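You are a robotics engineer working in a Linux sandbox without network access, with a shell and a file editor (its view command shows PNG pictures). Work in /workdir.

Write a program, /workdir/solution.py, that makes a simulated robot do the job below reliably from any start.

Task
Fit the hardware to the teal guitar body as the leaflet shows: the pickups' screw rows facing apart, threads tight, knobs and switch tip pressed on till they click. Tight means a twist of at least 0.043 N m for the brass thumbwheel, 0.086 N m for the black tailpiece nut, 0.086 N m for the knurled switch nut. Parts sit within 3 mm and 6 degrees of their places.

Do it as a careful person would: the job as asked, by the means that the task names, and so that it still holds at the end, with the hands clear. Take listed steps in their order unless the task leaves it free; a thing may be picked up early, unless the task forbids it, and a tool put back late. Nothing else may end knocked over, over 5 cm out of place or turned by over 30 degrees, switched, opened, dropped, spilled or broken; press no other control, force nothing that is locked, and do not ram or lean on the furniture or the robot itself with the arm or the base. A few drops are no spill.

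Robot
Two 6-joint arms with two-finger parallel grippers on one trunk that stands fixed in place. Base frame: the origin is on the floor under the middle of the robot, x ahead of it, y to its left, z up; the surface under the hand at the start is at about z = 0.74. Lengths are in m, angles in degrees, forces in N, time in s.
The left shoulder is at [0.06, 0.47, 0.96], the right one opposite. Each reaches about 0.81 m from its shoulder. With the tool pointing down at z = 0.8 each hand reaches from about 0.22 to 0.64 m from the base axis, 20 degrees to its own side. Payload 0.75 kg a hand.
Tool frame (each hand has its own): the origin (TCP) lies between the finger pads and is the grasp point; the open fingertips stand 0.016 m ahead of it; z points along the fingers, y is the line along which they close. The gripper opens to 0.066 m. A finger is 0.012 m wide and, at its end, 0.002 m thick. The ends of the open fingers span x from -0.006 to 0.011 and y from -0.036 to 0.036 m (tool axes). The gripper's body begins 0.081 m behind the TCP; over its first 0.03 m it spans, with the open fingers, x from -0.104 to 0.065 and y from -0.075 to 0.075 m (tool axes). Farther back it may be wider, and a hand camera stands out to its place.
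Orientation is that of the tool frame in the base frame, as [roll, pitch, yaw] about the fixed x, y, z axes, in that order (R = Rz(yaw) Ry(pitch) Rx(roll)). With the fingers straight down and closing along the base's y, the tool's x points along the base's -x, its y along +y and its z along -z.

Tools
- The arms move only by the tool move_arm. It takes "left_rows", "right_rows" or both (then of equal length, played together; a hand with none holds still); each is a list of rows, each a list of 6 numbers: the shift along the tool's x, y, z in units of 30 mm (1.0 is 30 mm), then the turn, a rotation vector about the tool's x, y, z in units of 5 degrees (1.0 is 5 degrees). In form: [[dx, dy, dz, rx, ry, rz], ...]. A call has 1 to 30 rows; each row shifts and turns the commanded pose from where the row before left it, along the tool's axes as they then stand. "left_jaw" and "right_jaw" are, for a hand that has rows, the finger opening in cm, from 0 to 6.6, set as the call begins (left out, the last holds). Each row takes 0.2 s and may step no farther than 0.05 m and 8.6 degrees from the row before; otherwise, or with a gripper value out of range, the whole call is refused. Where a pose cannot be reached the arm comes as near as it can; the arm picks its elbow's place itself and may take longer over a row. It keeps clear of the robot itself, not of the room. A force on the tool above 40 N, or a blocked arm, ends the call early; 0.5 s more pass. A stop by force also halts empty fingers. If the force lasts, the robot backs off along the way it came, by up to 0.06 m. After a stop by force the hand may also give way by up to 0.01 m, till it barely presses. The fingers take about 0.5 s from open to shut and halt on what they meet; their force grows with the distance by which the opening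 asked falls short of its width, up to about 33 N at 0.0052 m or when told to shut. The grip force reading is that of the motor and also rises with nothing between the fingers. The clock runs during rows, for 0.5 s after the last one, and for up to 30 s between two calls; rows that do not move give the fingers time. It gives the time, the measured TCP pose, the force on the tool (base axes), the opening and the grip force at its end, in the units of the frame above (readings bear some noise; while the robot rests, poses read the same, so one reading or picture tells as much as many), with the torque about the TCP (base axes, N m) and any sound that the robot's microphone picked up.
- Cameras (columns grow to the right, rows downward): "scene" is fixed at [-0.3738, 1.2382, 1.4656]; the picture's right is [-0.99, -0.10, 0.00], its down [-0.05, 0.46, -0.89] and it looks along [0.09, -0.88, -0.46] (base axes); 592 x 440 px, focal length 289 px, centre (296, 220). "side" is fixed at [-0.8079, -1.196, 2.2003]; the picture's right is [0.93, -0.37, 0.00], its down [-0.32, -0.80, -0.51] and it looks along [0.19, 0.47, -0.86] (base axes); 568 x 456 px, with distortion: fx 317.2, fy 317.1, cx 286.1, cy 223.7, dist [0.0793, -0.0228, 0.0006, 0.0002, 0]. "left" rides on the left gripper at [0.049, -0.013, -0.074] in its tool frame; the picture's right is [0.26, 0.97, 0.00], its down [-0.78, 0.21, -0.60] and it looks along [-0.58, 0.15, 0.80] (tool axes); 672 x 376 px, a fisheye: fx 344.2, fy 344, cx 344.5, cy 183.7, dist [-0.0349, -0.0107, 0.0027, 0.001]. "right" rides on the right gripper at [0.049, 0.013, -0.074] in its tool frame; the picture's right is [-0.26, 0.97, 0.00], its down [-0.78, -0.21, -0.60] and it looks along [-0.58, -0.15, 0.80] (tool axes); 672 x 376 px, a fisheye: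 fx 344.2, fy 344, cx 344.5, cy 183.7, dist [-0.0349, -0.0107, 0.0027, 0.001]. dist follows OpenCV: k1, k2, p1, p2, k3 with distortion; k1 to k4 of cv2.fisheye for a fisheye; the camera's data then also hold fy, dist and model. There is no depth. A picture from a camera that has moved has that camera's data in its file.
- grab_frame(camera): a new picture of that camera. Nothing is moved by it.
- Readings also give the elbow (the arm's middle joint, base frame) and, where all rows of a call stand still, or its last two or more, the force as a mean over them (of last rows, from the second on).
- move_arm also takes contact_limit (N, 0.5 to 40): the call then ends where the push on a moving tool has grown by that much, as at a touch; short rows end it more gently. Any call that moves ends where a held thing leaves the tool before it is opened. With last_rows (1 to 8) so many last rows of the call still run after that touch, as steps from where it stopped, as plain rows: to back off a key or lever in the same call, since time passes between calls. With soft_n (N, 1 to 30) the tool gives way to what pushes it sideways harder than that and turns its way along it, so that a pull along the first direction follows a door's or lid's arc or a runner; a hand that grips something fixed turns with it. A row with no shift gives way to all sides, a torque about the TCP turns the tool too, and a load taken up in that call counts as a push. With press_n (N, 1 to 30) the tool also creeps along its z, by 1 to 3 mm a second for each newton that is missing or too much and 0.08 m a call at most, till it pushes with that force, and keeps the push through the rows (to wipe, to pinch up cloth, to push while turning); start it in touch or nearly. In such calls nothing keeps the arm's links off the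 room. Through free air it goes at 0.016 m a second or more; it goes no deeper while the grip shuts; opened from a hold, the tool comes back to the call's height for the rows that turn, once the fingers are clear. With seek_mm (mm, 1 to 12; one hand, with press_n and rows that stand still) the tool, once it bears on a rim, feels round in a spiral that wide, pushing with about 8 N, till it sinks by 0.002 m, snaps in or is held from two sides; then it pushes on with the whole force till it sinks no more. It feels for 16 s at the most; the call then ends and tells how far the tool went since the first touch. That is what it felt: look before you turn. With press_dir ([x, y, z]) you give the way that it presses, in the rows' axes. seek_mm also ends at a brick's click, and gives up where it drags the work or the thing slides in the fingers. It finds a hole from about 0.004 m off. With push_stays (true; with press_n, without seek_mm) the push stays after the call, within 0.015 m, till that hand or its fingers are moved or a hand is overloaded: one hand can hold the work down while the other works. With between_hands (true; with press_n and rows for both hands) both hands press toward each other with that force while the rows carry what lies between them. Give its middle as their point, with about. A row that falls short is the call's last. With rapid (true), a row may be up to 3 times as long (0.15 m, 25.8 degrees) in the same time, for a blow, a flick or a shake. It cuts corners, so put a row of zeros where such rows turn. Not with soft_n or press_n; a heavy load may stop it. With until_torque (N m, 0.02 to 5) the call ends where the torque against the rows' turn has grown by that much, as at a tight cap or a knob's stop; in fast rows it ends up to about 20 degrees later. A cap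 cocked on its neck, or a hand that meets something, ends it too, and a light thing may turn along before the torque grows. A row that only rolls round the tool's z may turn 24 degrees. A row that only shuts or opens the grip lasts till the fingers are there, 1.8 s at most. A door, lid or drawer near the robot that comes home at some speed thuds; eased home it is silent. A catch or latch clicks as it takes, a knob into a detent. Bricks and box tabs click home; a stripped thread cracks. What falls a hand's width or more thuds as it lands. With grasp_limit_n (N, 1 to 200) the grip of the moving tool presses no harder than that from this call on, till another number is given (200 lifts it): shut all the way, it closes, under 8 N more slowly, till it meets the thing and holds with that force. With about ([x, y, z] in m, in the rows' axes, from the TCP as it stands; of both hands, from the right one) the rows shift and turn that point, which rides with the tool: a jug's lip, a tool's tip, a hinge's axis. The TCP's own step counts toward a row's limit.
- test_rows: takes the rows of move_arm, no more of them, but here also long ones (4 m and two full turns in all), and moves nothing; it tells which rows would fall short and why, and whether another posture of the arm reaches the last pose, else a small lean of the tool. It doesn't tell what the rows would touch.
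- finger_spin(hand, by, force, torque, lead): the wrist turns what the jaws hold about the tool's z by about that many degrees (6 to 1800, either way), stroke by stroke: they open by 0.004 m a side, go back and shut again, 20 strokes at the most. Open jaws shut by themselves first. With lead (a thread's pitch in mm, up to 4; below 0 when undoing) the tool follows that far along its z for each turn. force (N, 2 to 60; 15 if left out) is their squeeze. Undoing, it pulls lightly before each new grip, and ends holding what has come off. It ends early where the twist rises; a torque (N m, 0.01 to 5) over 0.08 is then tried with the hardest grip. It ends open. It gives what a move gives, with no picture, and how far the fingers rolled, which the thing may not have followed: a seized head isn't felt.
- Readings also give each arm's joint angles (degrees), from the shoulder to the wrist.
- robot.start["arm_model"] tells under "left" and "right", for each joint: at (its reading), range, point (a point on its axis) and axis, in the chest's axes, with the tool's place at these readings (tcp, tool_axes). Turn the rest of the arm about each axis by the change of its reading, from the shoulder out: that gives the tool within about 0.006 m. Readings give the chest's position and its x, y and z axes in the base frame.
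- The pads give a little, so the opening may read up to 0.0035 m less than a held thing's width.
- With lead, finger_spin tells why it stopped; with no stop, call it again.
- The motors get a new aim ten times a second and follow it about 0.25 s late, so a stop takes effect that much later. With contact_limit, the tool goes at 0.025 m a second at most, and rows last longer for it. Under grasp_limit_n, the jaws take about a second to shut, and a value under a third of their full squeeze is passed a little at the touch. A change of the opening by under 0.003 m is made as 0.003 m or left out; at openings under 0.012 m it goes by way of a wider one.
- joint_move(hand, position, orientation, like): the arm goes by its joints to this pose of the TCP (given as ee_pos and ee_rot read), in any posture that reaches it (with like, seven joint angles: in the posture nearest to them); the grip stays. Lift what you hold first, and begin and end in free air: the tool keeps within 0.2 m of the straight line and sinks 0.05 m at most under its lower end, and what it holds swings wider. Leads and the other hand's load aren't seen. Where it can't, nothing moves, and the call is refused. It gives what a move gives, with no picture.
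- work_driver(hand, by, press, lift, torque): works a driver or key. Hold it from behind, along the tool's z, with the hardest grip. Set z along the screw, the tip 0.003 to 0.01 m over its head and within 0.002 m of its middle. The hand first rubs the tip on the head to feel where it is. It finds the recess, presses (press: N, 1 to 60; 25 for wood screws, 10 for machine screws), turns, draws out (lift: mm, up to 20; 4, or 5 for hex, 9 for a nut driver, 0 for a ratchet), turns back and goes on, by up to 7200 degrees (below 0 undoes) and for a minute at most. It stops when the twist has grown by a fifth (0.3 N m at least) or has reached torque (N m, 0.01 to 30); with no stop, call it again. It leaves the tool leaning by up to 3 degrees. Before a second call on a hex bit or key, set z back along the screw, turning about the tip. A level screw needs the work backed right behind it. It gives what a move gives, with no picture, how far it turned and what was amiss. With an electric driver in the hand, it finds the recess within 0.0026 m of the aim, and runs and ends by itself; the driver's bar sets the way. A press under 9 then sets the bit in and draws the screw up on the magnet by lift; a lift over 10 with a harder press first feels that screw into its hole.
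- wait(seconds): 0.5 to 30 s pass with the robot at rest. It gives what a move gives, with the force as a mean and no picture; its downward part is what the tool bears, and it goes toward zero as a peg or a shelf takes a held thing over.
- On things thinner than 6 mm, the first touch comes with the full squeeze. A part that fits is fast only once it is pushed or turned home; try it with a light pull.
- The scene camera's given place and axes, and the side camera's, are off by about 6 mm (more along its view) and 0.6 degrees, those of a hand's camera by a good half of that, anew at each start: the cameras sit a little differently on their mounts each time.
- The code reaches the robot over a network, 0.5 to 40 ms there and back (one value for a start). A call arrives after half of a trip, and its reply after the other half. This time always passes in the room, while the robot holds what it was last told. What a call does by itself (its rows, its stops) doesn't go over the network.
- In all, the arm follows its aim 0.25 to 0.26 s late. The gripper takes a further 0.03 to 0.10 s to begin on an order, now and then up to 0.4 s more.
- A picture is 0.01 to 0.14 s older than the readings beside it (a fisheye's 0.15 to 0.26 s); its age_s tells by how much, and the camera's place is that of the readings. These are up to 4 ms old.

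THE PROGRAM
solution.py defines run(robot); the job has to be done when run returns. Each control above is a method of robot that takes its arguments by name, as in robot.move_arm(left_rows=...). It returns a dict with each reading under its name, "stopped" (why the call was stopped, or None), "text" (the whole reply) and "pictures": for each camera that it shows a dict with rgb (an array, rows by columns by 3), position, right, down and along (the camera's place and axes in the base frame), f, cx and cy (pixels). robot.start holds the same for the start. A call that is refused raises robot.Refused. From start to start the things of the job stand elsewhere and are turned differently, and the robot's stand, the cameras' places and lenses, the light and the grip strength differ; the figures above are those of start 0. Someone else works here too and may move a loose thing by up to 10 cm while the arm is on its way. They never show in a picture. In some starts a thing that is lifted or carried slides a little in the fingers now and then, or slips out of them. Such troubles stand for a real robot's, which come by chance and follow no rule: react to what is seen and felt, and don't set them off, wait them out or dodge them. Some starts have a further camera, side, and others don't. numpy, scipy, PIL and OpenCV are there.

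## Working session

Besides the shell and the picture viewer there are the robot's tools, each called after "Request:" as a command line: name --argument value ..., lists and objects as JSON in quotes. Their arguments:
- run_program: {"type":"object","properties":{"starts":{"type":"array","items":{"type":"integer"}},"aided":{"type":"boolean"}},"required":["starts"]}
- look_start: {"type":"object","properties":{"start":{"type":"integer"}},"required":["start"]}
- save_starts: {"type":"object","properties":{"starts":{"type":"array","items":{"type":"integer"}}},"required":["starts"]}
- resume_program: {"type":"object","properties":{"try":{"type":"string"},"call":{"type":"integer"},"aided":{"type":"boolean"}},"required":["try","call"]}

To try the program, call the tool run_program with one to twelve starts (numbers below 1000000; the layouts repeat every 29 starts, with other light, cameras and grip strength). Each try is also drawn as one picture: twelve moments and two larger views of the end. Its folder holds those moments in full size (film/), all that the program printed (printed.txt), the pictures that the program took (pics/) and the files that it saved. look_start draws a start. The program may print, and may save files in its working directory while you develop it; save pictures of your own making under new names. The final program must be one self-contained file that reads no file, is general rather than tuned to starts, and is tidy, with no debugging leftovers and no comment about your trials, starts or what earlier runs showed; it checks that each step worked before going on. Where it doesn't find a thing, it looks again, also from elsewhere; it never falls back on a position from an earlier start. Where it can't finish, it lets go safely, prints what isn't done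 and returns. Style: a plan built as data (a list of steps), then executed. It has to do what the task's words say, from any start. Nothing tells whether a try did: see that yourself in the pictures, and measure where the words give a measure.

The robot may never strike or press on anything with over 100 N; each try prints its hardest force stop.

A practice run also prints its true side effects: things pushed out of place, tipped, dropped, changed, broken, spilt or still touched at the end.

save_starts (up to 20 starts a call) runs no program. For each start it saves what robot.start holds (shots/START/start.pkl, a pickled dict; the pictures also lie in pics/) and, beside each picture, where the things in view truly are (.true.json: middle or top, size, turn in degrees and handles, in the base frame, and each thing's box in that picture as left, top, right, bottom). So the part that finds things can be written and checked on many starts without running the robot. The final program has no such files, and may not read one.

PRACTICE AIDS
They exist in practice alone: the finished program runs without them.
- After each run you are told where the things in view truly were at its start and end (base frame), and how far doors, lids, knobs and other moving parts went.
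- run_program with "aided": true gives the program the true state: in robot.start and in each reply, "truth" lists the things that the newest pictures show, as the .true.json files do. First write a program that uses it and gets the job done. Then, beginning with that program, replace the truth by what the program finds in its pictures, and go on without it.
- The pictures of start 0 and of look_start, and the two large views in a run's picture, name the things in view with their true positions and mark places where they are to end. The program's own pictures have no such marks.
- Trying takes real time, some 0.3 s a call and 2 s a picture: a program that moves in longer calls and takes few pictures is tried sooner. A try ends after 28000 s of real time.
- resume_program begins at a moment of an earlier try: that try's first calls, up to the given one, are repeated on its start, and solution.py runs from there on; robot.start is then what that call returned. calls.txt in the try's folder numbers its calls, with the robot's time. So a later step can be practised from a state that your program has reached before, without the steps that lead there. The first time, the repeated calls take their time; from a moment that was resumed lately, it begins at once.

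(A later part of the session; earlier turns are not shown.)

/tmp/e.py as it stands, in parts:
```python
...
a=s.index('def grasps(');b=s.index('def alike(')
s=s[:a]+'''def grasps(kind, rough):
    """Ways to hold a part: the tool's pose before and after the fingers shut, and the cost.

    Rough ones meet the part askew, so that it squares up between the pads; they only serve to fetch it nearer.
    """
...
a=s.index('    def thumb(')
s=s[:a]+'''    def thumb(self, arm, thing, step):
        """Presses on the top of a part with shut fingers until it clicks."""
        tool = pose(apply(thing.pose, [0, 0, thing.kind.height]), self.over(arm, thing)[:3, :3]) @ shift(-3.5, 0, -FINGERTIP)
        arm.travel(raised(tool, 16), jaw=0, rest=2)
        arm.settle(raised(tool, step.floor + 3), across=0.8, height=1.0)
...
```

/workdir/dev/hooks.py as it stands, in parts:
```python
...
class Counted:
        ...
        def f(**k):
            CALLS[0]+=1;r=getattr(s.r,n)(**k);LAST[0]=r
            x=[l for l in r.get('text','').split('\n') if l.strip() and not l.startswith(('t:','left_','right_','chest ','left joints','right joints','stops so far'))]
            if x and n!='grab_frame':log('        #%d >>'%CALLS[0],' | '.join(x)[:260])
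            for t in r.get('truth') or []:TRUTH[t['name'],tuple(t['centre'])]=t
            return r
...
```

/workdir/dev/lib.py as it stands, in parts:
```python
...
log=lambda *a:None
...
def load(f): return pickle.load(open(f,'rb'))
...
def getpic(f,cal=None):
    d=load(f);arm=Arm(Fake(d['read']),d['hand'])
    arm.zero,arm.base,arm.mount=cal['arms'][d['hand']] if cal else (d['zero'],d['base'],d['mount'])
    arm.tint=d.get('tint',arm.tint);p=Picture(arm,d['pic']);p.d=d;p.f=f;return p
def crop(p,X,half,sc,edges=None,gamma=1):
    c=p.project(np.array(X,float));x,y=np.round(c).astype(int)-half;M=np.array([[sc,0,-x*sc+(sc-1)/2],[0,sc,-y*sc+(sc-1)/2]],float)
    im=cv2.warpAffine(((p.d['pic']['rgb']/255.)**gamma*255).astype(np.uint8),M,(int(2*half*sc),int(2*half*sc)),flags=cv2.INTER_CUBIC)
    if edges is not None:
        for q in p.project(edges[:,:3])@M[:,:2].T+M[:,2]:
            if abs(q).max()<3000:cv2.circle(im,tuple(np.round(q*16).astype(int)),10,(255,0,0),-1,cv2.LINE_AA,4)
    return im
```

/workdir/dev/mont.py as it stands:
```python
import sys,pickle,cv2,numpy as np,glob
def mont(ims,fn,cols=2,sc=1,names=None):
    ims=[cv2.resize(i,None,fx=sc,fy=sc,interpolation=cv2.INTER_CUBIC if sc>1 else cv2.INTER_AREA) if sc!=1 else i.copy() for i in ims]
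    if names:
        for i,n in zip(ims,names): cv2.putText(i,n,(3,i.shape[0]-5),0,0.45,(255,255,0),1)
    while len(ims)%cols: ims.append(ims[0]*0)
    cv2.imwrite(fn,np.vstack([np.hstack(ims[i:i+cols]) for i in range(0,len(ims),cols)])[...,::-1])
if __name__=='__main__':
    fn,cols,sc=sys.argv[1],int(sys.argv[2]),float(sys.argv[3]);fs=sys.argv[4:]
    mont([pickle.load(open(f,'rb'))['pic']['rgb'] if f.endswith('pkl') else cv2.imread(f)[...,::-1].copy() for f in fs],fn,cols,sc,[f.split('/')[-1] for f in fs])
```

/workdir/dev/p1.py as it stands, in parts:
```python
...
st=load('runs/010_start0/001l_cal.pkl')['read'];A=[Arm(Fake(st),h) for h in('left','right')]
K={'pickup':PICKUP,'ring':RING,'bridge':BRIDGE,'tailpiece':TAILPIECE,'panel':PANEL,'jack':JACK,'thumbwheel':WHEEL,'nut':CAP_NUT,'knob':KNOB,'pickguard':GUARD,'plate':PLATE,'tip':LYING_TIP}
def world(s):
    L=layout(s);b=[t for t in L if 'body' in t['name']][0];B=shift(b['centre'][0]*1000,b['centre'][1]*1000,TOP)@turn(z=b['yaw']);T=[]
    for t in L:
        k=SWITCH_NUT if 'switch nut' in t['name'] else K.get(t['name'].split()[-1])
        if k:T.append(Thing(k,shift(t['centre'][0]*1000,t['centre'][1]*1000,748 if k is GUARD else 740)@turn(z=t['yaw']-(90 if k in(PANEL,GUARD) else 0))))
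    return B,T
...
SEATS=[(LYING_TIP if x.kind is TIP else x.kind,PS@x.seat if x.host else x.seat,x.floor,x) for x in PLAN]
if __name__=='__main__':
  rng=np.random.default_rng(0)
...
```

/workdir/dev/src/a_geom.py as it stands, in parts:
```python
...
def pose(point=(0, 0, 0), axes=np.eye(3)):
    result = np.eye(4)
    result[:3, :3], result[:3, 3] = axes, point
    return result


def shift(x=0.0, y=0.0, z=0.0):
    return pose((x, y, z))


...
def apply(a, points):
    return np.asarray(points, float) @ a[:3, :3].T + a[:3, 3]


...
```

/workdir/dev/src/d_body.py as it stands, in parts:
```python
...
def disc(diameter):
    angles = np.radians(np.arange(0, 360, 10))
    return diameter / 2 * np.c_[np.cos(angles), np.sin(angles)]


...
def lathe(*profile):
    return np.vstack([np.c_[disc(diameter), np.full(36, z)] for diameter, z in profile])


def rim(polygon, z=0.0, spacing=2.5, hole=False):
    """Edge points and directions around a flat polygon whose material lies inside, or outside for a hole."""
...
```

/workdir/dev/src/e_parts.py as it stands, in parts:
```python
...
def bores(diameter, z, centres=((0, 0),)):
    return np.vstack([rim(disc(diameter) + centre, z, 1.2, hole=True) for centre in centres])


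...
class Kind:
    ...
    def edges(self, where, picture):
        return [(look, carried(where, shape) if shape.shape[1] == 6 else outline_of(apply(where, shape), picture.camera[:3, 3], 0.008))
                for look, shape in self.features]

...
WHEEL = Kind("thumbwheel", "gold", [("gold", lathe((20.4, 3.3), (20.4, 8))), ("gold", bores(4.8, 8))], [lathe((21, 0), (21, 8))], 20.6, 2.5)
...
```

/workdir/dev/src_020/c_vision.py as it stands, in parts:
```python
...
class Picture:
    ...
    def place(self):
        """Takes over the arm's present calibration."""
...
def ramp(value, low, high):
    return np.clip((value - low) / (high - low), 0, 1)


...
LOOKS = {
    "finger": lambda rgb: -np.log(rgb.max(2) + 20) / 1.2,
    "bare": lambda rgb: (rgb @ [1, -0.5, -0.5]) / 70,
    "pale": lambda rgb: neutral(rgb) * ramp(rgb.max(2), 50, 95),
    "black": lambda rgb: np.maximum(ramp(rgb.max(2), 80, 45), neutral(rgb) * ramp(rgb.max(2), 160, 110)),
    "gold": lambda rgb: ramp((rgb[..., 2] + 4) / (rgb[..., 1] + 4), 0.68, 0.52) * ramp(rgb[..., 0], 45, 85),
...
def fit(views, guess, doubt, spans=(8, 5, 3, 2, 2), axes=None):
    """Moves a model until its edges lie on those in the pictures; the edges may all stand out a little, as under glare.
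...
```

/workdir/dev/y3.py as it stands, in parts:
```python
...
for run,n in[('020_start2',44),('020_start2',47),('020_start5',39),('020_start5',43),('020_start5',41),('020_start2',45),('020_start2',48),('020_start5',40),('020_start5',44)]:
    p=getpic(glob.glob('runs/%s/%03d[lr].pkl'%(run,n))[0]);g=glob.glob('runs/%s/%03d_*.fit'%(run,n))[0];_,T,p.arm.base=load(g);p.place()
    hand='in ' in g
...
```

View /workdir/pics/a.png

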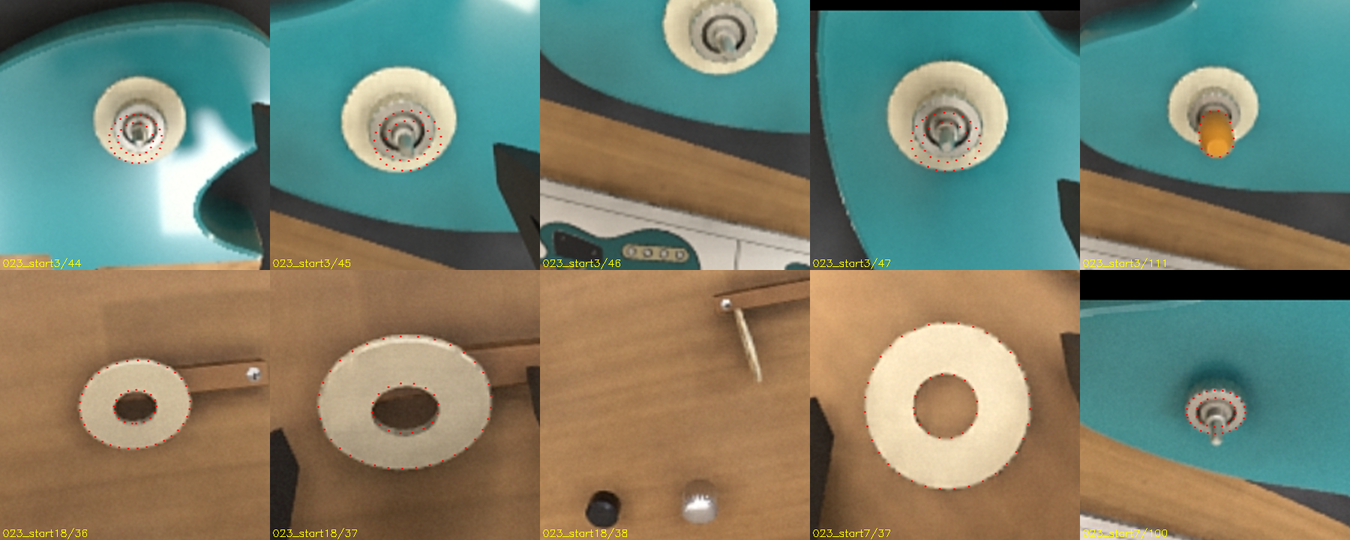

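```bash
cd /workdir; cat > dev/b1.py <<'E'
from lib import *
import dataclasses
KINDS_={k.name+('L' if k.upright else ''):k for k in globals().copy().values() if isinstance(k,Kind)}
LOOKS['grey']=lambda rgb:ramp((rgb.min(2)+4)/(rgb.max(2)+4),.74,.9)*ramp(rgb.max(2),50,95)
LOOKS['yellow']=lambda rgb:np.log(np.maximum(rgb[...,1]-rgb[...,2],0)+15)/1.0
def bench(name,cands,runs='runs/02[0-9]_*',fix={},show=None):
    ims=[];names=[]
    for g in sorted(glob.glob(runs+'/*.fit')):
        n,T,base=load(g)
        if n!=name:continue
        p=getpic(glob.glob(g[:-8]+'[lr].pkl')[0]);p.arm.base=base;p.place();o=''
        for key,dz in fix.items():
            if key in g:T=T@shift(*dz)
        for i,c in enumerate(cands):
            k=dataclasses.replace(KINDS_[n],features=c);f=fit([(p,p.hidden,k.edges)],T,(2,2,2,.5,.5,.1),(12,8,5,3,2))
            o+=' | %s %.2f'%(np.round(f.pose[:3,3]-T[:3,3],1),f.quality)
            if i==show:ims.append(crop(p,apply(T,[0,0,k.height/2]),45,2,np.vstack([e for l,e in k.edges(f.pose,p)])[::2]));names.append(g[14:-4])
        print(g[5:-4].replace('_start','s'),o.replace('  ',' '))
    if ims:mont(ims,'pics/a.png',8,1,names)
if __name__=='__main__':
  if sys.argv[1]=='nut':
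    r=rim(disc(18.2),7,1.2);b=bores(12.2,7)
    bench('switch nut',[[('pale',r),('pale',b)],[('grey',r),('grey',b)],[('any',lathe((18.6,0),(18.6,7))),('any',b)]],fix={'start3/044':(1.6,.3,-5.9),'start3/045':(.8,.4,-6.8),'start3/047':(1.5,-1,-4.7)},show=2)
  if sys.argv[1]=='wheel':
    r=rim(disc(20.2),8,1.2);b=bores(4.8,8)
    bench('thumbwheel',[WHEEL.features,[('yellow',r),('yellow',b)],[('any',r),('gold',b)]],show=1)
E
python3 dev/b1.py wheel;python3 dev/b1.py nut
```

```text
020s0/036_ins  | [ 0.6 0. -1.2] 0.90 | [ 0.2 -0. -0.3] 1.00 | [ 0.2 -0. -0.5] 1.00
020s0/037_in   | [-0.1 -0.  0.1] 0.89 | [-1.8 -1.6 3.6] 0.70 | [-1.5 -1.5 3.2] 0.79
020s0/038_ins  | [ 0.2 -1.5 -2.1] 0.70 | [-0.2 0.6 0.8] 1.00 | [-0.1 0.4 0.5] 1.00
020s0/039_in   | [-0.3 0.2 0.5] 0.88 | [-1.3 0.9 1.9] 0.70 | [-1.2 0.8 1.8] 0.80
020s0/042_ins  | [-0.1 0.  0.1] 0.92 | [-0.6 0.1 0.9] 0.97 | [-0.6 0.1 0.9] 0.97
020s0/043_in   | [ 0.2 0.2 -0.3] 0.76 | [-1.7 -1.9 2.9] 0.76 | [-1.3 -1.5 2.3] 0.70
020s0/044_ins  | [ 0.8 -0.9 -2.3] 0.78 | [-0.7 0.7 1.3] 1.00 | [-0.7 0.7 1.3] 1.00
020s0/045_in   | [-0.7 0.5 1.3] 0.84 | [-2.4 1.8 4.1] 0.63 | [-2.3 1.7 3.8] 0.68
023s0/036_ins  | [ 0.5 0. -1. ] 0.97 | [ 0.3 0. -0.5] 1.00 | [ 0.4 0. -0.6] 1.00
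023s0/037_aro  | [ 0.1 0. -0.2] 0.93 | [-1.3 0.1 1.7] 0.59 | [-0.3 -0.  0.6] 0.84
023s0/038_in   | [-0. -0.  0.1] 0.87 | [-1.7 -1.7 3.4] 0.61 | [-1.5 -1.5 3.1] 0.70
023s0/039_ins  | [ 1. -1.2 -2.4] 0.67 | [-0.8 0.9 1. ] 1.00 | [-0.7 0.9 1. ] 1.00
023s0/040_aro  | [ 1. -1.1 -1.9] 0.54 | [-2.3 2.5 3.6] 1.00 | [-2.3 2.5 3.5] 1.00
023s0/041_in   | [-0.2 0.2 0.3] 0.93 | [-2.7 1.5 3.4] 0.56 | [-2.4 1.5 3.2] 0.71
023s0/042_rel  | [-0.1 0.4 -0.9] 0.79 | [ 0.8 -2.2 3.1] 0.91 | [ 0.6 -1.9 2.5] 0.88
020s4/036_ins  | [ 0.5 0.1 -0.8] 0.96 | [ 0.5 0.1 -0.8] 0.96 | [ 1.3 0.4 -2.3] 0.83
020s4/037_in   | [-0.7 -0.3 1. ] 0.80 | [-1. -0.4 1.4] 0.80 | [-0.1 -0.  0.1] 0.82
023s3/040_ins  | [-0.6 -0.1 0.7] 0.92 | [-0.6 -0.1 0.7] 0.92 | [ 0.6 0. -0.6] 0.89
023s3/041_aro  | [0. 0. 0.] 0.85 | [ 0. 0. -0.] 0.86 | [ 0.7 0.1 -0.8] 0.72
023s3/042_in   | [-0.5 -0.3 0.5] 0.72 | [-0.4 -0.2 0.4] 0.79 | [ 0.4 0.1 -0.4] 0.93
023s3/044_rel  | [-1.6 4.3 1.4] 0.13 | [0.7 0.2 0.9] 0.36 | [ 0.1 -0.3 -0.9] 0.82
023s3/045_rel  | [2.1 1.8 1.7] 0.14 | [-2.1 -1.6 4.8] 0.77 | [-1.2 -0.9 2.6] 0.89
023s3/047_rel  | [-0.3 -1.2 2.4] 0.24 | [-0.3 -2.8 6.5] 0.86 | [-0.2 -0.5 1.4] 0.68
023s7/095_ins  | [-0.1 -0.1 0.1] 0.91 | [-0.1 -0.1 0.1] 0.91 | [ 0.4 0.3 -0.4] 0.94
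023s7/096_aro  | [ 0.1 0.1 -0.1] 0.94 | [ 0.1 0.1 -0.1] 0.95 | [ 0.7 0.5 -0.6] 0.83
023s7/097_in   | [-0.6 -0.3 0.4] 0.78 | [-0.5 -0.2 0.3] 0.85 | [ 0.1 0. -0.1] 0.85
023s7/099_rel  | [-0.1 -0.5 0.9] 0.71 | [-0.  0.  0.3] 0.76 | [ 0.1 1. -0.9] 0.84
023s7/100_rel  | [-0.8 -0.5 1. ] 0.72 | [-0.6 -0.4 0.9] 0.78 | [ 1.4 0.9 -1.4] 0.83
```

View /workdir/pics/a.png

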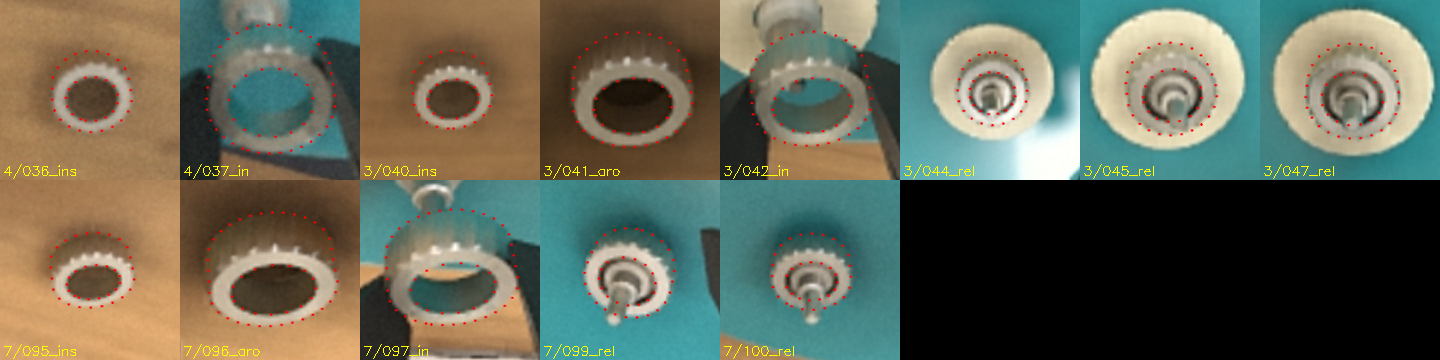

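```bash
cd /workdir; ls; ls dev dev/src; wc -l dev/src/*; cat dev/src/a_geom.py dev/src/b_arm.py
```

```text
dev
pics
runs
shots
solution.py
start0
dev:
L.sh
V.pkl
V2.pkl
arm1.py
b1.py
cal1.py
cal2.py
cam.py
e1.py
e2.py
explore_base.py
fing.py
gba.py
gba2.py
geo.py
go.sh
hooks.py
idj.py
idj2.py
idj3.py
kin.py
kin0.py
lay.py
leafposes.txt
leafrect.py
lib.py
m.json
mk.sh
mont.py
p1.py
p2.py
p3.py
plan_leaf.py
src
src_020
sub.py
t1.py
t10.py
t2.py
t3.py
t4.py
t5.py
t6.py
t7.py
t8.py
t9.py
u1.py
u2.py
u3.py
u4.py
u5.py
u6.py
v.py
w1.py
w2.py
w3.py
w4.py
w5.py
w6.py
w7.py
w8.py
x1.py
x2.py
x3.py
x4.py
x5.py
x6.py
y1.py
y2.py
y3.py

dev/src:
a_geom.py
b_arm.py
c_vision.py
d_body.py
e_parts.py
f_search.py
g_plan.py
h_shop.py
i_hands.py
j_fit.py
k_plan.py
   92 dev/src/a_geom.py
  258 dev/src/b_arm.py
  212 dev/src/c_vision.py
  126 dev/src/d_body.py
  111 dev/src/e_parts.py
   94 dev/src/f_search.py
  181 dev/src/g_plan.py
  192 dev/src/h_shop.py
  135 dev/src/i_hands.py
  192 dev/src/j_fit.py
   50 dev/src/k_plan.py
 1643 total
"""Fits the hardware to the teal guitar body in the order of the leaflet.

Lengths are in millimetres, angles in degrees, poses are 4x4 matrices.
"""
import contextlib
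import functools
import itertools
from dataclasses import dataclass

import cv2
import numpy as np
from scipy import ndimage
from scipy.optimize import least_squares
from scipy.spatial.transform import Rotation

TABLE = 740.0
UP = np.array([0.0, 0.0, 1.0])


class Trouble(Exception):
    """A step did not work out; it may on another try."""


class Hopeless(Exception):
    """The job cannot be finished."""


# ---------------------------------------------------------------- poses

def pose(point=(0, 0, 0), axes=np.eye(3)):
    result = np.eye(4)
    result[:3, :3], result[:3, 3] = axes, point
    return result


def shift(x=0.0, y=0.0, z=0.0):
    return pose((x, y, z))


def turn(x=0.0, y=0.0, z=0.0):
    return pose(axes=cv2.Rodrigues(np.radians(np.array([x, y, z], float)))[0])


def nudge(six):
    return shift(*six[:3]) @ turn(*six[3:])


def inverse(a):
    return pose(-a[:3, :3].T @ a[:3, 3], a[:3, :3].T)


def offset(a, b):
    """Shift and rotation vector that lead from a to b, in the axes of a."""
    step = inverse(a) @ b
    return np.r_[step[:3, 3], Rotation.from_matrix(step[:3, :3]).as_rotvec(degrees=True)]


def apply(a, points):
    return np.asarray(points, float) @ a[:3, :3].T + a[:3, 3]


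def unit(v):
    return v / (np.linalg.norm(v, axis=-1, keepdims=True) + 1e-12)


def bearing(v):
    return np.degrees(np.arctan2(v[1], v[0]))


def wrap(angle, period=360.0):
    return (angle + period / 2) % period - period / 2


def apart(a, b):
    """Horizontal distance between two poses."""
    return np.hypot(*(a[:2, 3] - b[:2, 3]))


def tilt(a):
    return np.degrees(np.arccos(np.clip(a[2, 2], -1, 1)))


def raised(a, height):
    return shift(z=height) @ a


def tool_pose(point, heading, lean=0.0, toward=None):
    """Fingers down, camera looking along heading, the tips swung by lean toward a bearing."""
    toward = heading if toward is None else toward
    return shift(*point) @ turn(z=toward) @ turn(y=-lean) @ turn(z=heading - toward) @ turn(y=180)


# ---------------------------------------------------------------- arms

JOINT_RANGE = np.array([[-100, 100], [-95, 68], [15, 172], [-100, 100], [18, 120], [-165, 165]])
UPPER_ARM, FOREARM, HAND = np.array([59.55, 0.0, 300.0]), 300.0, 199.8
GIVE = np.array([0.32, 0.53, 0.32, 0.6, 0.82, 0.74])    # degrees per N m
REACH = 596.0
FINGERTIP = 16.0
OPEN = 66.0
CRUISE = 836.0


class Arm:
    """One arm: its kinematics, its calibration and its soft, sticky joints."""

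    def __init__(self, robot, name):
        self.robot, self.name = robot, name
        self.side = -1 if name == "left" else 1
        self.shoulder = np.array([60.0, -470.0 * self.side, 960.0])
        self.zero = np.zeros(6)
        self.base = np.zeros(3)
        self.tint = np.ones(3)
        along = unit(np.array([-0.578, -0.154 * self.side, 0.801]))
        right = unit(np.array([-0.2588 * self.side, 0.9659, 0.0]))
        down = unit(np.cross(along, right))
        self.mount = pose((49, 13 * self.side, -74), np.c_[np.cross(down, along), down, along])
        self.clicks = 0
        self.read(robot.start)
        self.sense = np.zeros(6)
        self.aim = self.felt_aim()

    def links(self, q):
        upper = shift(*self.shoulder) @ turn(z=self.side * q[0]) @ turn(y=q[1])
        fore = upper @ shift(*UPPER_ARM) @ turn(y=q[2])
        wrist = fore @ shift(z=FOREARM) @ turn(z=self.side * q[3])
        return upper, fore, wrist, wrist @ turn(y=q[4]) @ turn(z=self.side * q[5]) @ shift(z=HAND)

    def forward(self, q):
        return self.links(q)[3]

    def backward(self, tool):
        """Joint angles for a pose or an array of poses, and the distance from shoulder to wrist that it needs."""
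        wrist = tool[..., :3, 3] - HAND * tool[..., :3, 2] - self.shoulder
        span, upper = np.linalg.norm(wrist, axis=-1), np.linalg.norm(UPPER_ARM)
        bend = np.arccos(np.clip((span ** 2 - upper ** 2 - FOREARM ** 2) / (2 * upper * FOREARM), -1, 0.9995))
        swing = np.arctan2(wrist[..., 1], wrist[..., 0])
        rise = np.arccos(wrist[..., 2] / span) - np.arctan2(FOREARM * np.sin(bend), upper + FOREARM * np.cos(bend))
        kink = np.arctan2(UPPER_ARM[0], UPPER_ARM[2])
        across = np.stack([-np.sin(swing), np.cos(swing), 0 * swing], -1)
        ahead = np.stack([np.cos(swing) * np.sin(rise + bend), np.sin(swing) * np.sin(rise + bend), np.cos(rise + bend)], -1)
        rest = np.stack([np.cross(across, ahead), across, ahead], -2) @ tool[..., :3, :3]
        angles = [self.side * swing, rise - kink, bend + kink, self.side * np.arctan2(rest[..., 1, 2], rest[..., 0, 2]),
                  np.arccos(np.clip(rest[..., 2, 2], -1, 1)), self.side * np.arctan2(rest[..., 2, 1], -rest[..., 2, 0])]
        return np.degrees(np.stack(angles, -1)), span

    def solve(self, tool):
        """Motor angles that truly put the tool at a pose."""
        q, span = self.backward(shift(*-self.base) @ tool)
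        return q - self.zero, span

    def effort(self, tools):
        """How awkward each of an array of poses is; infinite where the arm cannot work."""
        q, span = self.solve(tools)
        span = np.maximum(span, self.solve(raised(tools, 25))[1])
        lean = np.degrees(np.arccos(np.clip(-tools[..., 2, 2], -1, 1)))
        cost = (lean / 20) ** 2 + (np.maximum(span - 565, 0) / 20) ** 2 + 0.6 * (q[..., 5] / 160) ** 2
        able = (span < REACH) & (lean < 52) & (q > JOINT_RANGE[:, 0]).all(-1) & (q < JOINT_RANGE[:, 1]).all(-1)
        return np.where(able, cost, np.inf)

    def correct(self, joints, reading):
        return shift(*self.base) @ self.forward(joints + self.zero) @ inverse(self.forward(joints)) @ reading

    def read(self, reply):
        self.reply = reply
        axes = Rotation.from_euler("xyz", reply[self.name + "_ee_rot"], degrees=True).as_matrix()
        self.reading = pose(np.array(reply[self.name + "_ee_pos"]) * 1000, axes)
        self.joints = np.delete(np.array(reply[self.name + "_joint angles"], float), 2)
        finer = self.backward(self.reading)[0]
        if abs(finer - self.joints).max() < 0.25:
            self.joints = (finer + self.joints) / 2
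        self.gap = reply[self.name + "_finger_gap"] * 1000
        self.clicks += any(sound in reply.get("text", "") for sound in ("snap", "click"))
        return reply

    @property
    def tool(self):
        return self.correct(self.joints, self.reading)

    @property
    def push(self):
        return self.reply[self.name + "_contact_force"][2]

    def slopes(self, q):
        """Shift and turn of the tool, in the base's axes, for a degree of each joint."""
        upper, fore, wrist, tool = self.links(q)
        axes = np.array([self.side * UP, upper[:3, 1], fore[:3, 1], self.side * wrist[:3, 2], wrist[:3, 1], self.side * tool[:3, 2]])
        pivots = np.array([link[:3, 3] for link in (upper, upper, fore, wrist, wrist, wrist)])
        return np.c_[np.radians(np.cross(axes, tool[:3, 3] - pivots)), axes].T

    def weight(self, q):
        """The torque that the arm's weight puts on each joint."""
        upper, fore, wrist, tool = self.links(q)
        masses = [(0.8, apply(upper, UPPER_ARM * 0.65)), (0.75, apply(fore, [0, 0, 165])), (1.1, apply(tool, [0, 0, -110]))]
        load = np.zeros(6)
        for joint, link, axis in ((1, upper, upper[:3, 1]), (2, fore, fore[:3, 1]), (3, wrist, self.side * wrist[:3, 2]),
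                                  (4, wrist, wrist[:3, 1])):
            lever = sum(mass * (centre - link[:3, 3]) for mass, centre in masses[min(joint - 1, 2):])
            load[joint] = 0.00981 * (axis[1] * lever[0] - axis[0] * lever[1])
        return load

    def slack(self, q):
        """How far each joint sags under the arm's weight, and how far it sticks."""
        load = self.weight(q)
        return load * [0, 0.16, 0.085, 0.4, 0.2, 0], [0.19, 0.36, 0.47, 0.17, 0.22, 0.2] + abs(load) * [0, 0.088, 0, 0, 0, 0]

    def torques(self):
        """What each motor gives beyond holding the arm up."""
        force = np.array(self.reply.get(self.name + "_mean force", self.reply[self.name + "_contact_force"]))
        moment = self.reply[self.name + "_moment"] - np.cross(HAND / 1000 * self.reading[:3, 2], force)
        torques = -np.r_[np.degrees(force) / 1000, moment] @ self.slopes(self.joints)
        return torques + self.weight(self.joints) * [0, 0.076, 0.041, 0, 0, 0]

    def felt_aim(self):
        return self.joints - self.slack(self.joints)[0] + self.torques() * GIVE

    def play(self, rows, **options):
        try:
            return self.read(self.robot.move_arm(**{self.name + "_rows": rows}, **options))["stopped"]
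        except self.robot.Refused as refusal:
            return f"refused: {refusal}"

    def send(self, aims, jaw=None, free=True, **options):
        """Plays a list of joint aims; returns the reason if the robot stopped early."""
        rows, start = [], self.joints
        for aim in aims:
            step = offset(self.forward(self.aim), self.forward(aim))
            swing = abs(aim - self.aim)
            count = int(max(np.linalg.norm(step[:3]) / 46, np.linalg.norm(step[3:]) / 8.2, swing.max() / 12)
                        if swing[:5].any() else swing[5] / 23) + 1
            poses = [self.forward(q) for q in np.linspace(self.aim, aim, count + 1)]
            rows += [(offset(a, b) / [30, 30, 30, 5, 5, 5]).round(7).tolist() for a, b in zip(poses, poses[1:])]
            self.sense = np.where(abs(aim - self.aim) > 0.01, np.sign(aim - self.aim), self.sense)
            self.aim = aim
        if jaw is not None:
            options[self.name + "_jaw"] = float(np.clip(jaw, 0, OPEN)) / 10
        for first in range(0, len(rows), 30):
            stopped = self.play(rows[first:first + 30], **options)
            if stopped:
                self.anchor()
                return stopped
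        sag, stick = self.slack(self.joints)
        lead, moved = self.aim + sag - self.joints, self.joints - start
        if free:
            slid = (moved * self.sense > 0.25) & (lead * self.sense > 0)
            lead = np.clip(np.where(slid, (lead + self.sense * stick) / 2, lead), -stick, stick)
        self.aim = self.joints - sag + lead + [0.12, 0.15, 0.5, 0.3, 0.35, 0.1] * (self.torques() * GIVE - lead)
        return None

    def anchor(self):
        """Rests a moment and finds the motors' aims anew from their torques."""
        self.play([[0] * 6] * 3)
        self.aim = self.felt_aim()

    def bear(self, force, rows=6):
        """Pushes straight down with a force, without letting the hand tip; 0 lets up again."""
        sag, stick = self.slack(self.joints)
        torques = -force * np.degrees(self.slopes(self.joints)[2]) / 1000
        goal = self.joints - sag + torques * GIVE + np.clip(torques, -1, 1) * stick
        return self.send(list(np.linspace(self.aim, goal, rows + 1)[1:]), free=False)

    def follow(self, path, jaw=None, rest=0, **options):
        """Leads the joints along a list of motor angles, making up for sag and stiction."""
        last, aims = self.joints, [self.aim]
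        for q in path:
            sag, stick = self.slack(q)
            held = np.clip(aims[-1], q - sag - stick, q - sag + stick)
            aim = np.where(abs(q - last) > 0.03, q - sag + np.sign(q - last) * stick, held)
            aim[2] = max(aim[2], 13.0)
            aims.append(aim)
            last = q
        return self.send(aims[1:] + aims[-1:] * rest, jaw, **options)

    def shifted(self, way):
        return self.backward(shift(*way) @ self.forward(self.aim))[0]

    def steer(self, way, rows=2, **options):
        """A fine move. The command is only shifted, never turned, since the robot takes turns in coarse steps."""
        slopes, (sag, stick) = self.slopes(self.joints), self.slack(self.joints)
        lead, shares = self.aim + sag - self.joints, np.linalg.inv(slopes)[:, :3]

        def misfit(command):
            beyond = np.outer([1, -1], lead + shares @ command) - stick
            outcome = slopes @ ([0.06, -0.06] @ np.logaddexp(0, beyond / 0.06))
            return np.r_[(outcome - np.r_[way, 0, 0, 0]) * [1, 1, 0.45, 0.4, 0.4, 0.4], 0.02 * (command - way)]

        outward = np.r_[unit((self.reading[:3, 3] - self.shoulder)[:2]), 0]
        starts = [way + across * outward + down * UP for across in (-2, 2) for down in (0, 8 * np.sign(way[2]))]
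        command = min((least_squares(misfit, start, max_nfev=12) for start in starts), key=lambda result: result.cost).x
        return self.send([self.shifted(command * (row + 1) / rows) for row in range(rows)], **options)

    def line(self, start, goal, step):
        """Motor angles along a straight line of the tool's point."""
        first, last = self.solve(start)[0], self.solve(goal)[0]
        way = goal[:3, 3] - start[:3, 3]
        count = int(max(np.linalg.norm(way) / step, abs(last - first)[3:].sum() / 7.5)) + 1
        return [self.solve(pose(start[:3, 3] + way * share, self.forward(first + (last - first) * share + self.zero)[:3, :3]))[0]
                for share in np.linspace(0, 1, count + 1)[1:]]

    def move(self, *goals, step=20.0, **options):
        poses = [self.tool, *goals]
        return self.follow([q for a, b in zip(poses, poses[1:]) for q in self.line(a, b, step)], **options)

    def miss(self, goal):
        return goal[:3, 3] - self.tool[:3, 3]

    def settle(self, goal, across=0.4, height=1.5, tries=4):
        """Steers until the tool's point is at a pose within the given margins, unless something is in the way below."""
        for _ in range(tries):
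            way = self.miss(goal)
            if np.hypot(*way[:2]) < across and abs(way[2]) < height:
                break
            stopped = self.steer(way, rows=max(2, int(np.linalg.norm(way) / 3)))
            log('      steer', -self.miss(goal).round(2))  # dev
            if stopped or way[2] < -3 and self.miss(goal)[2] < min(-3, 0.6 * way[2]):
                break

    def within_reach(self, tool):
        """The same point, with the tool leaning more if the wrist could not get there."""
        toward = bearing(tool[:3, 3] - self.shoulder)
        swing = turn(z=toward) @ turn(y=-1) @ turn(z=-toward)
        for _ in range(50):
            if self.solve(tool)[1] < REACH:
                break
            tool = pose(tool[:3, 3], (swing @ tool)[:3, :3])
        return tool

    def travel(self, goal, hang=FINGERTIP, **options):
        """Up, across and down to a pose; hang is how far the fingers or their load reach below the tool's point."""
        here, level = self.tool, CRUISE + hang
        via = [self.within_reach(raised(a, level - a[2, 3])) for a in (here, goal) if a[2, 3] < level - 3]
        path = [q for a, b in zip([here] + via, via + [goal]) for q in self.line(a, b, 14 if apart(a, b) < 5 else 32)]
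        stopped = self.follow(path, **options)
        if stopped:
            raise Trouble(f"the {self.name} arm was stopped on its way: {stopped}")

    def park(self):
        spot = tool_pose((300, -430 * self.side, 930), 0)
        if apart(self.tool, spot) > 15:
            self.travel(spot)

    def set_jaw(self, gap, rows=2, **options):
        self.send([self.aim] * rows, gap, **options)

    def roll(self, angle, wait, pace=22, **options):
        """Turns the last joint alone by pace a row, after some rows at rest that give the fingers time."""
        angles = np.linspace(self.aim[5], angle, int(abs(angle - self.aim[5]) / pace) + 2)[1:]
        return self.send([self.aim] * wait + [np.r_[self.aim[:5], each] for each in angles], **options)
```

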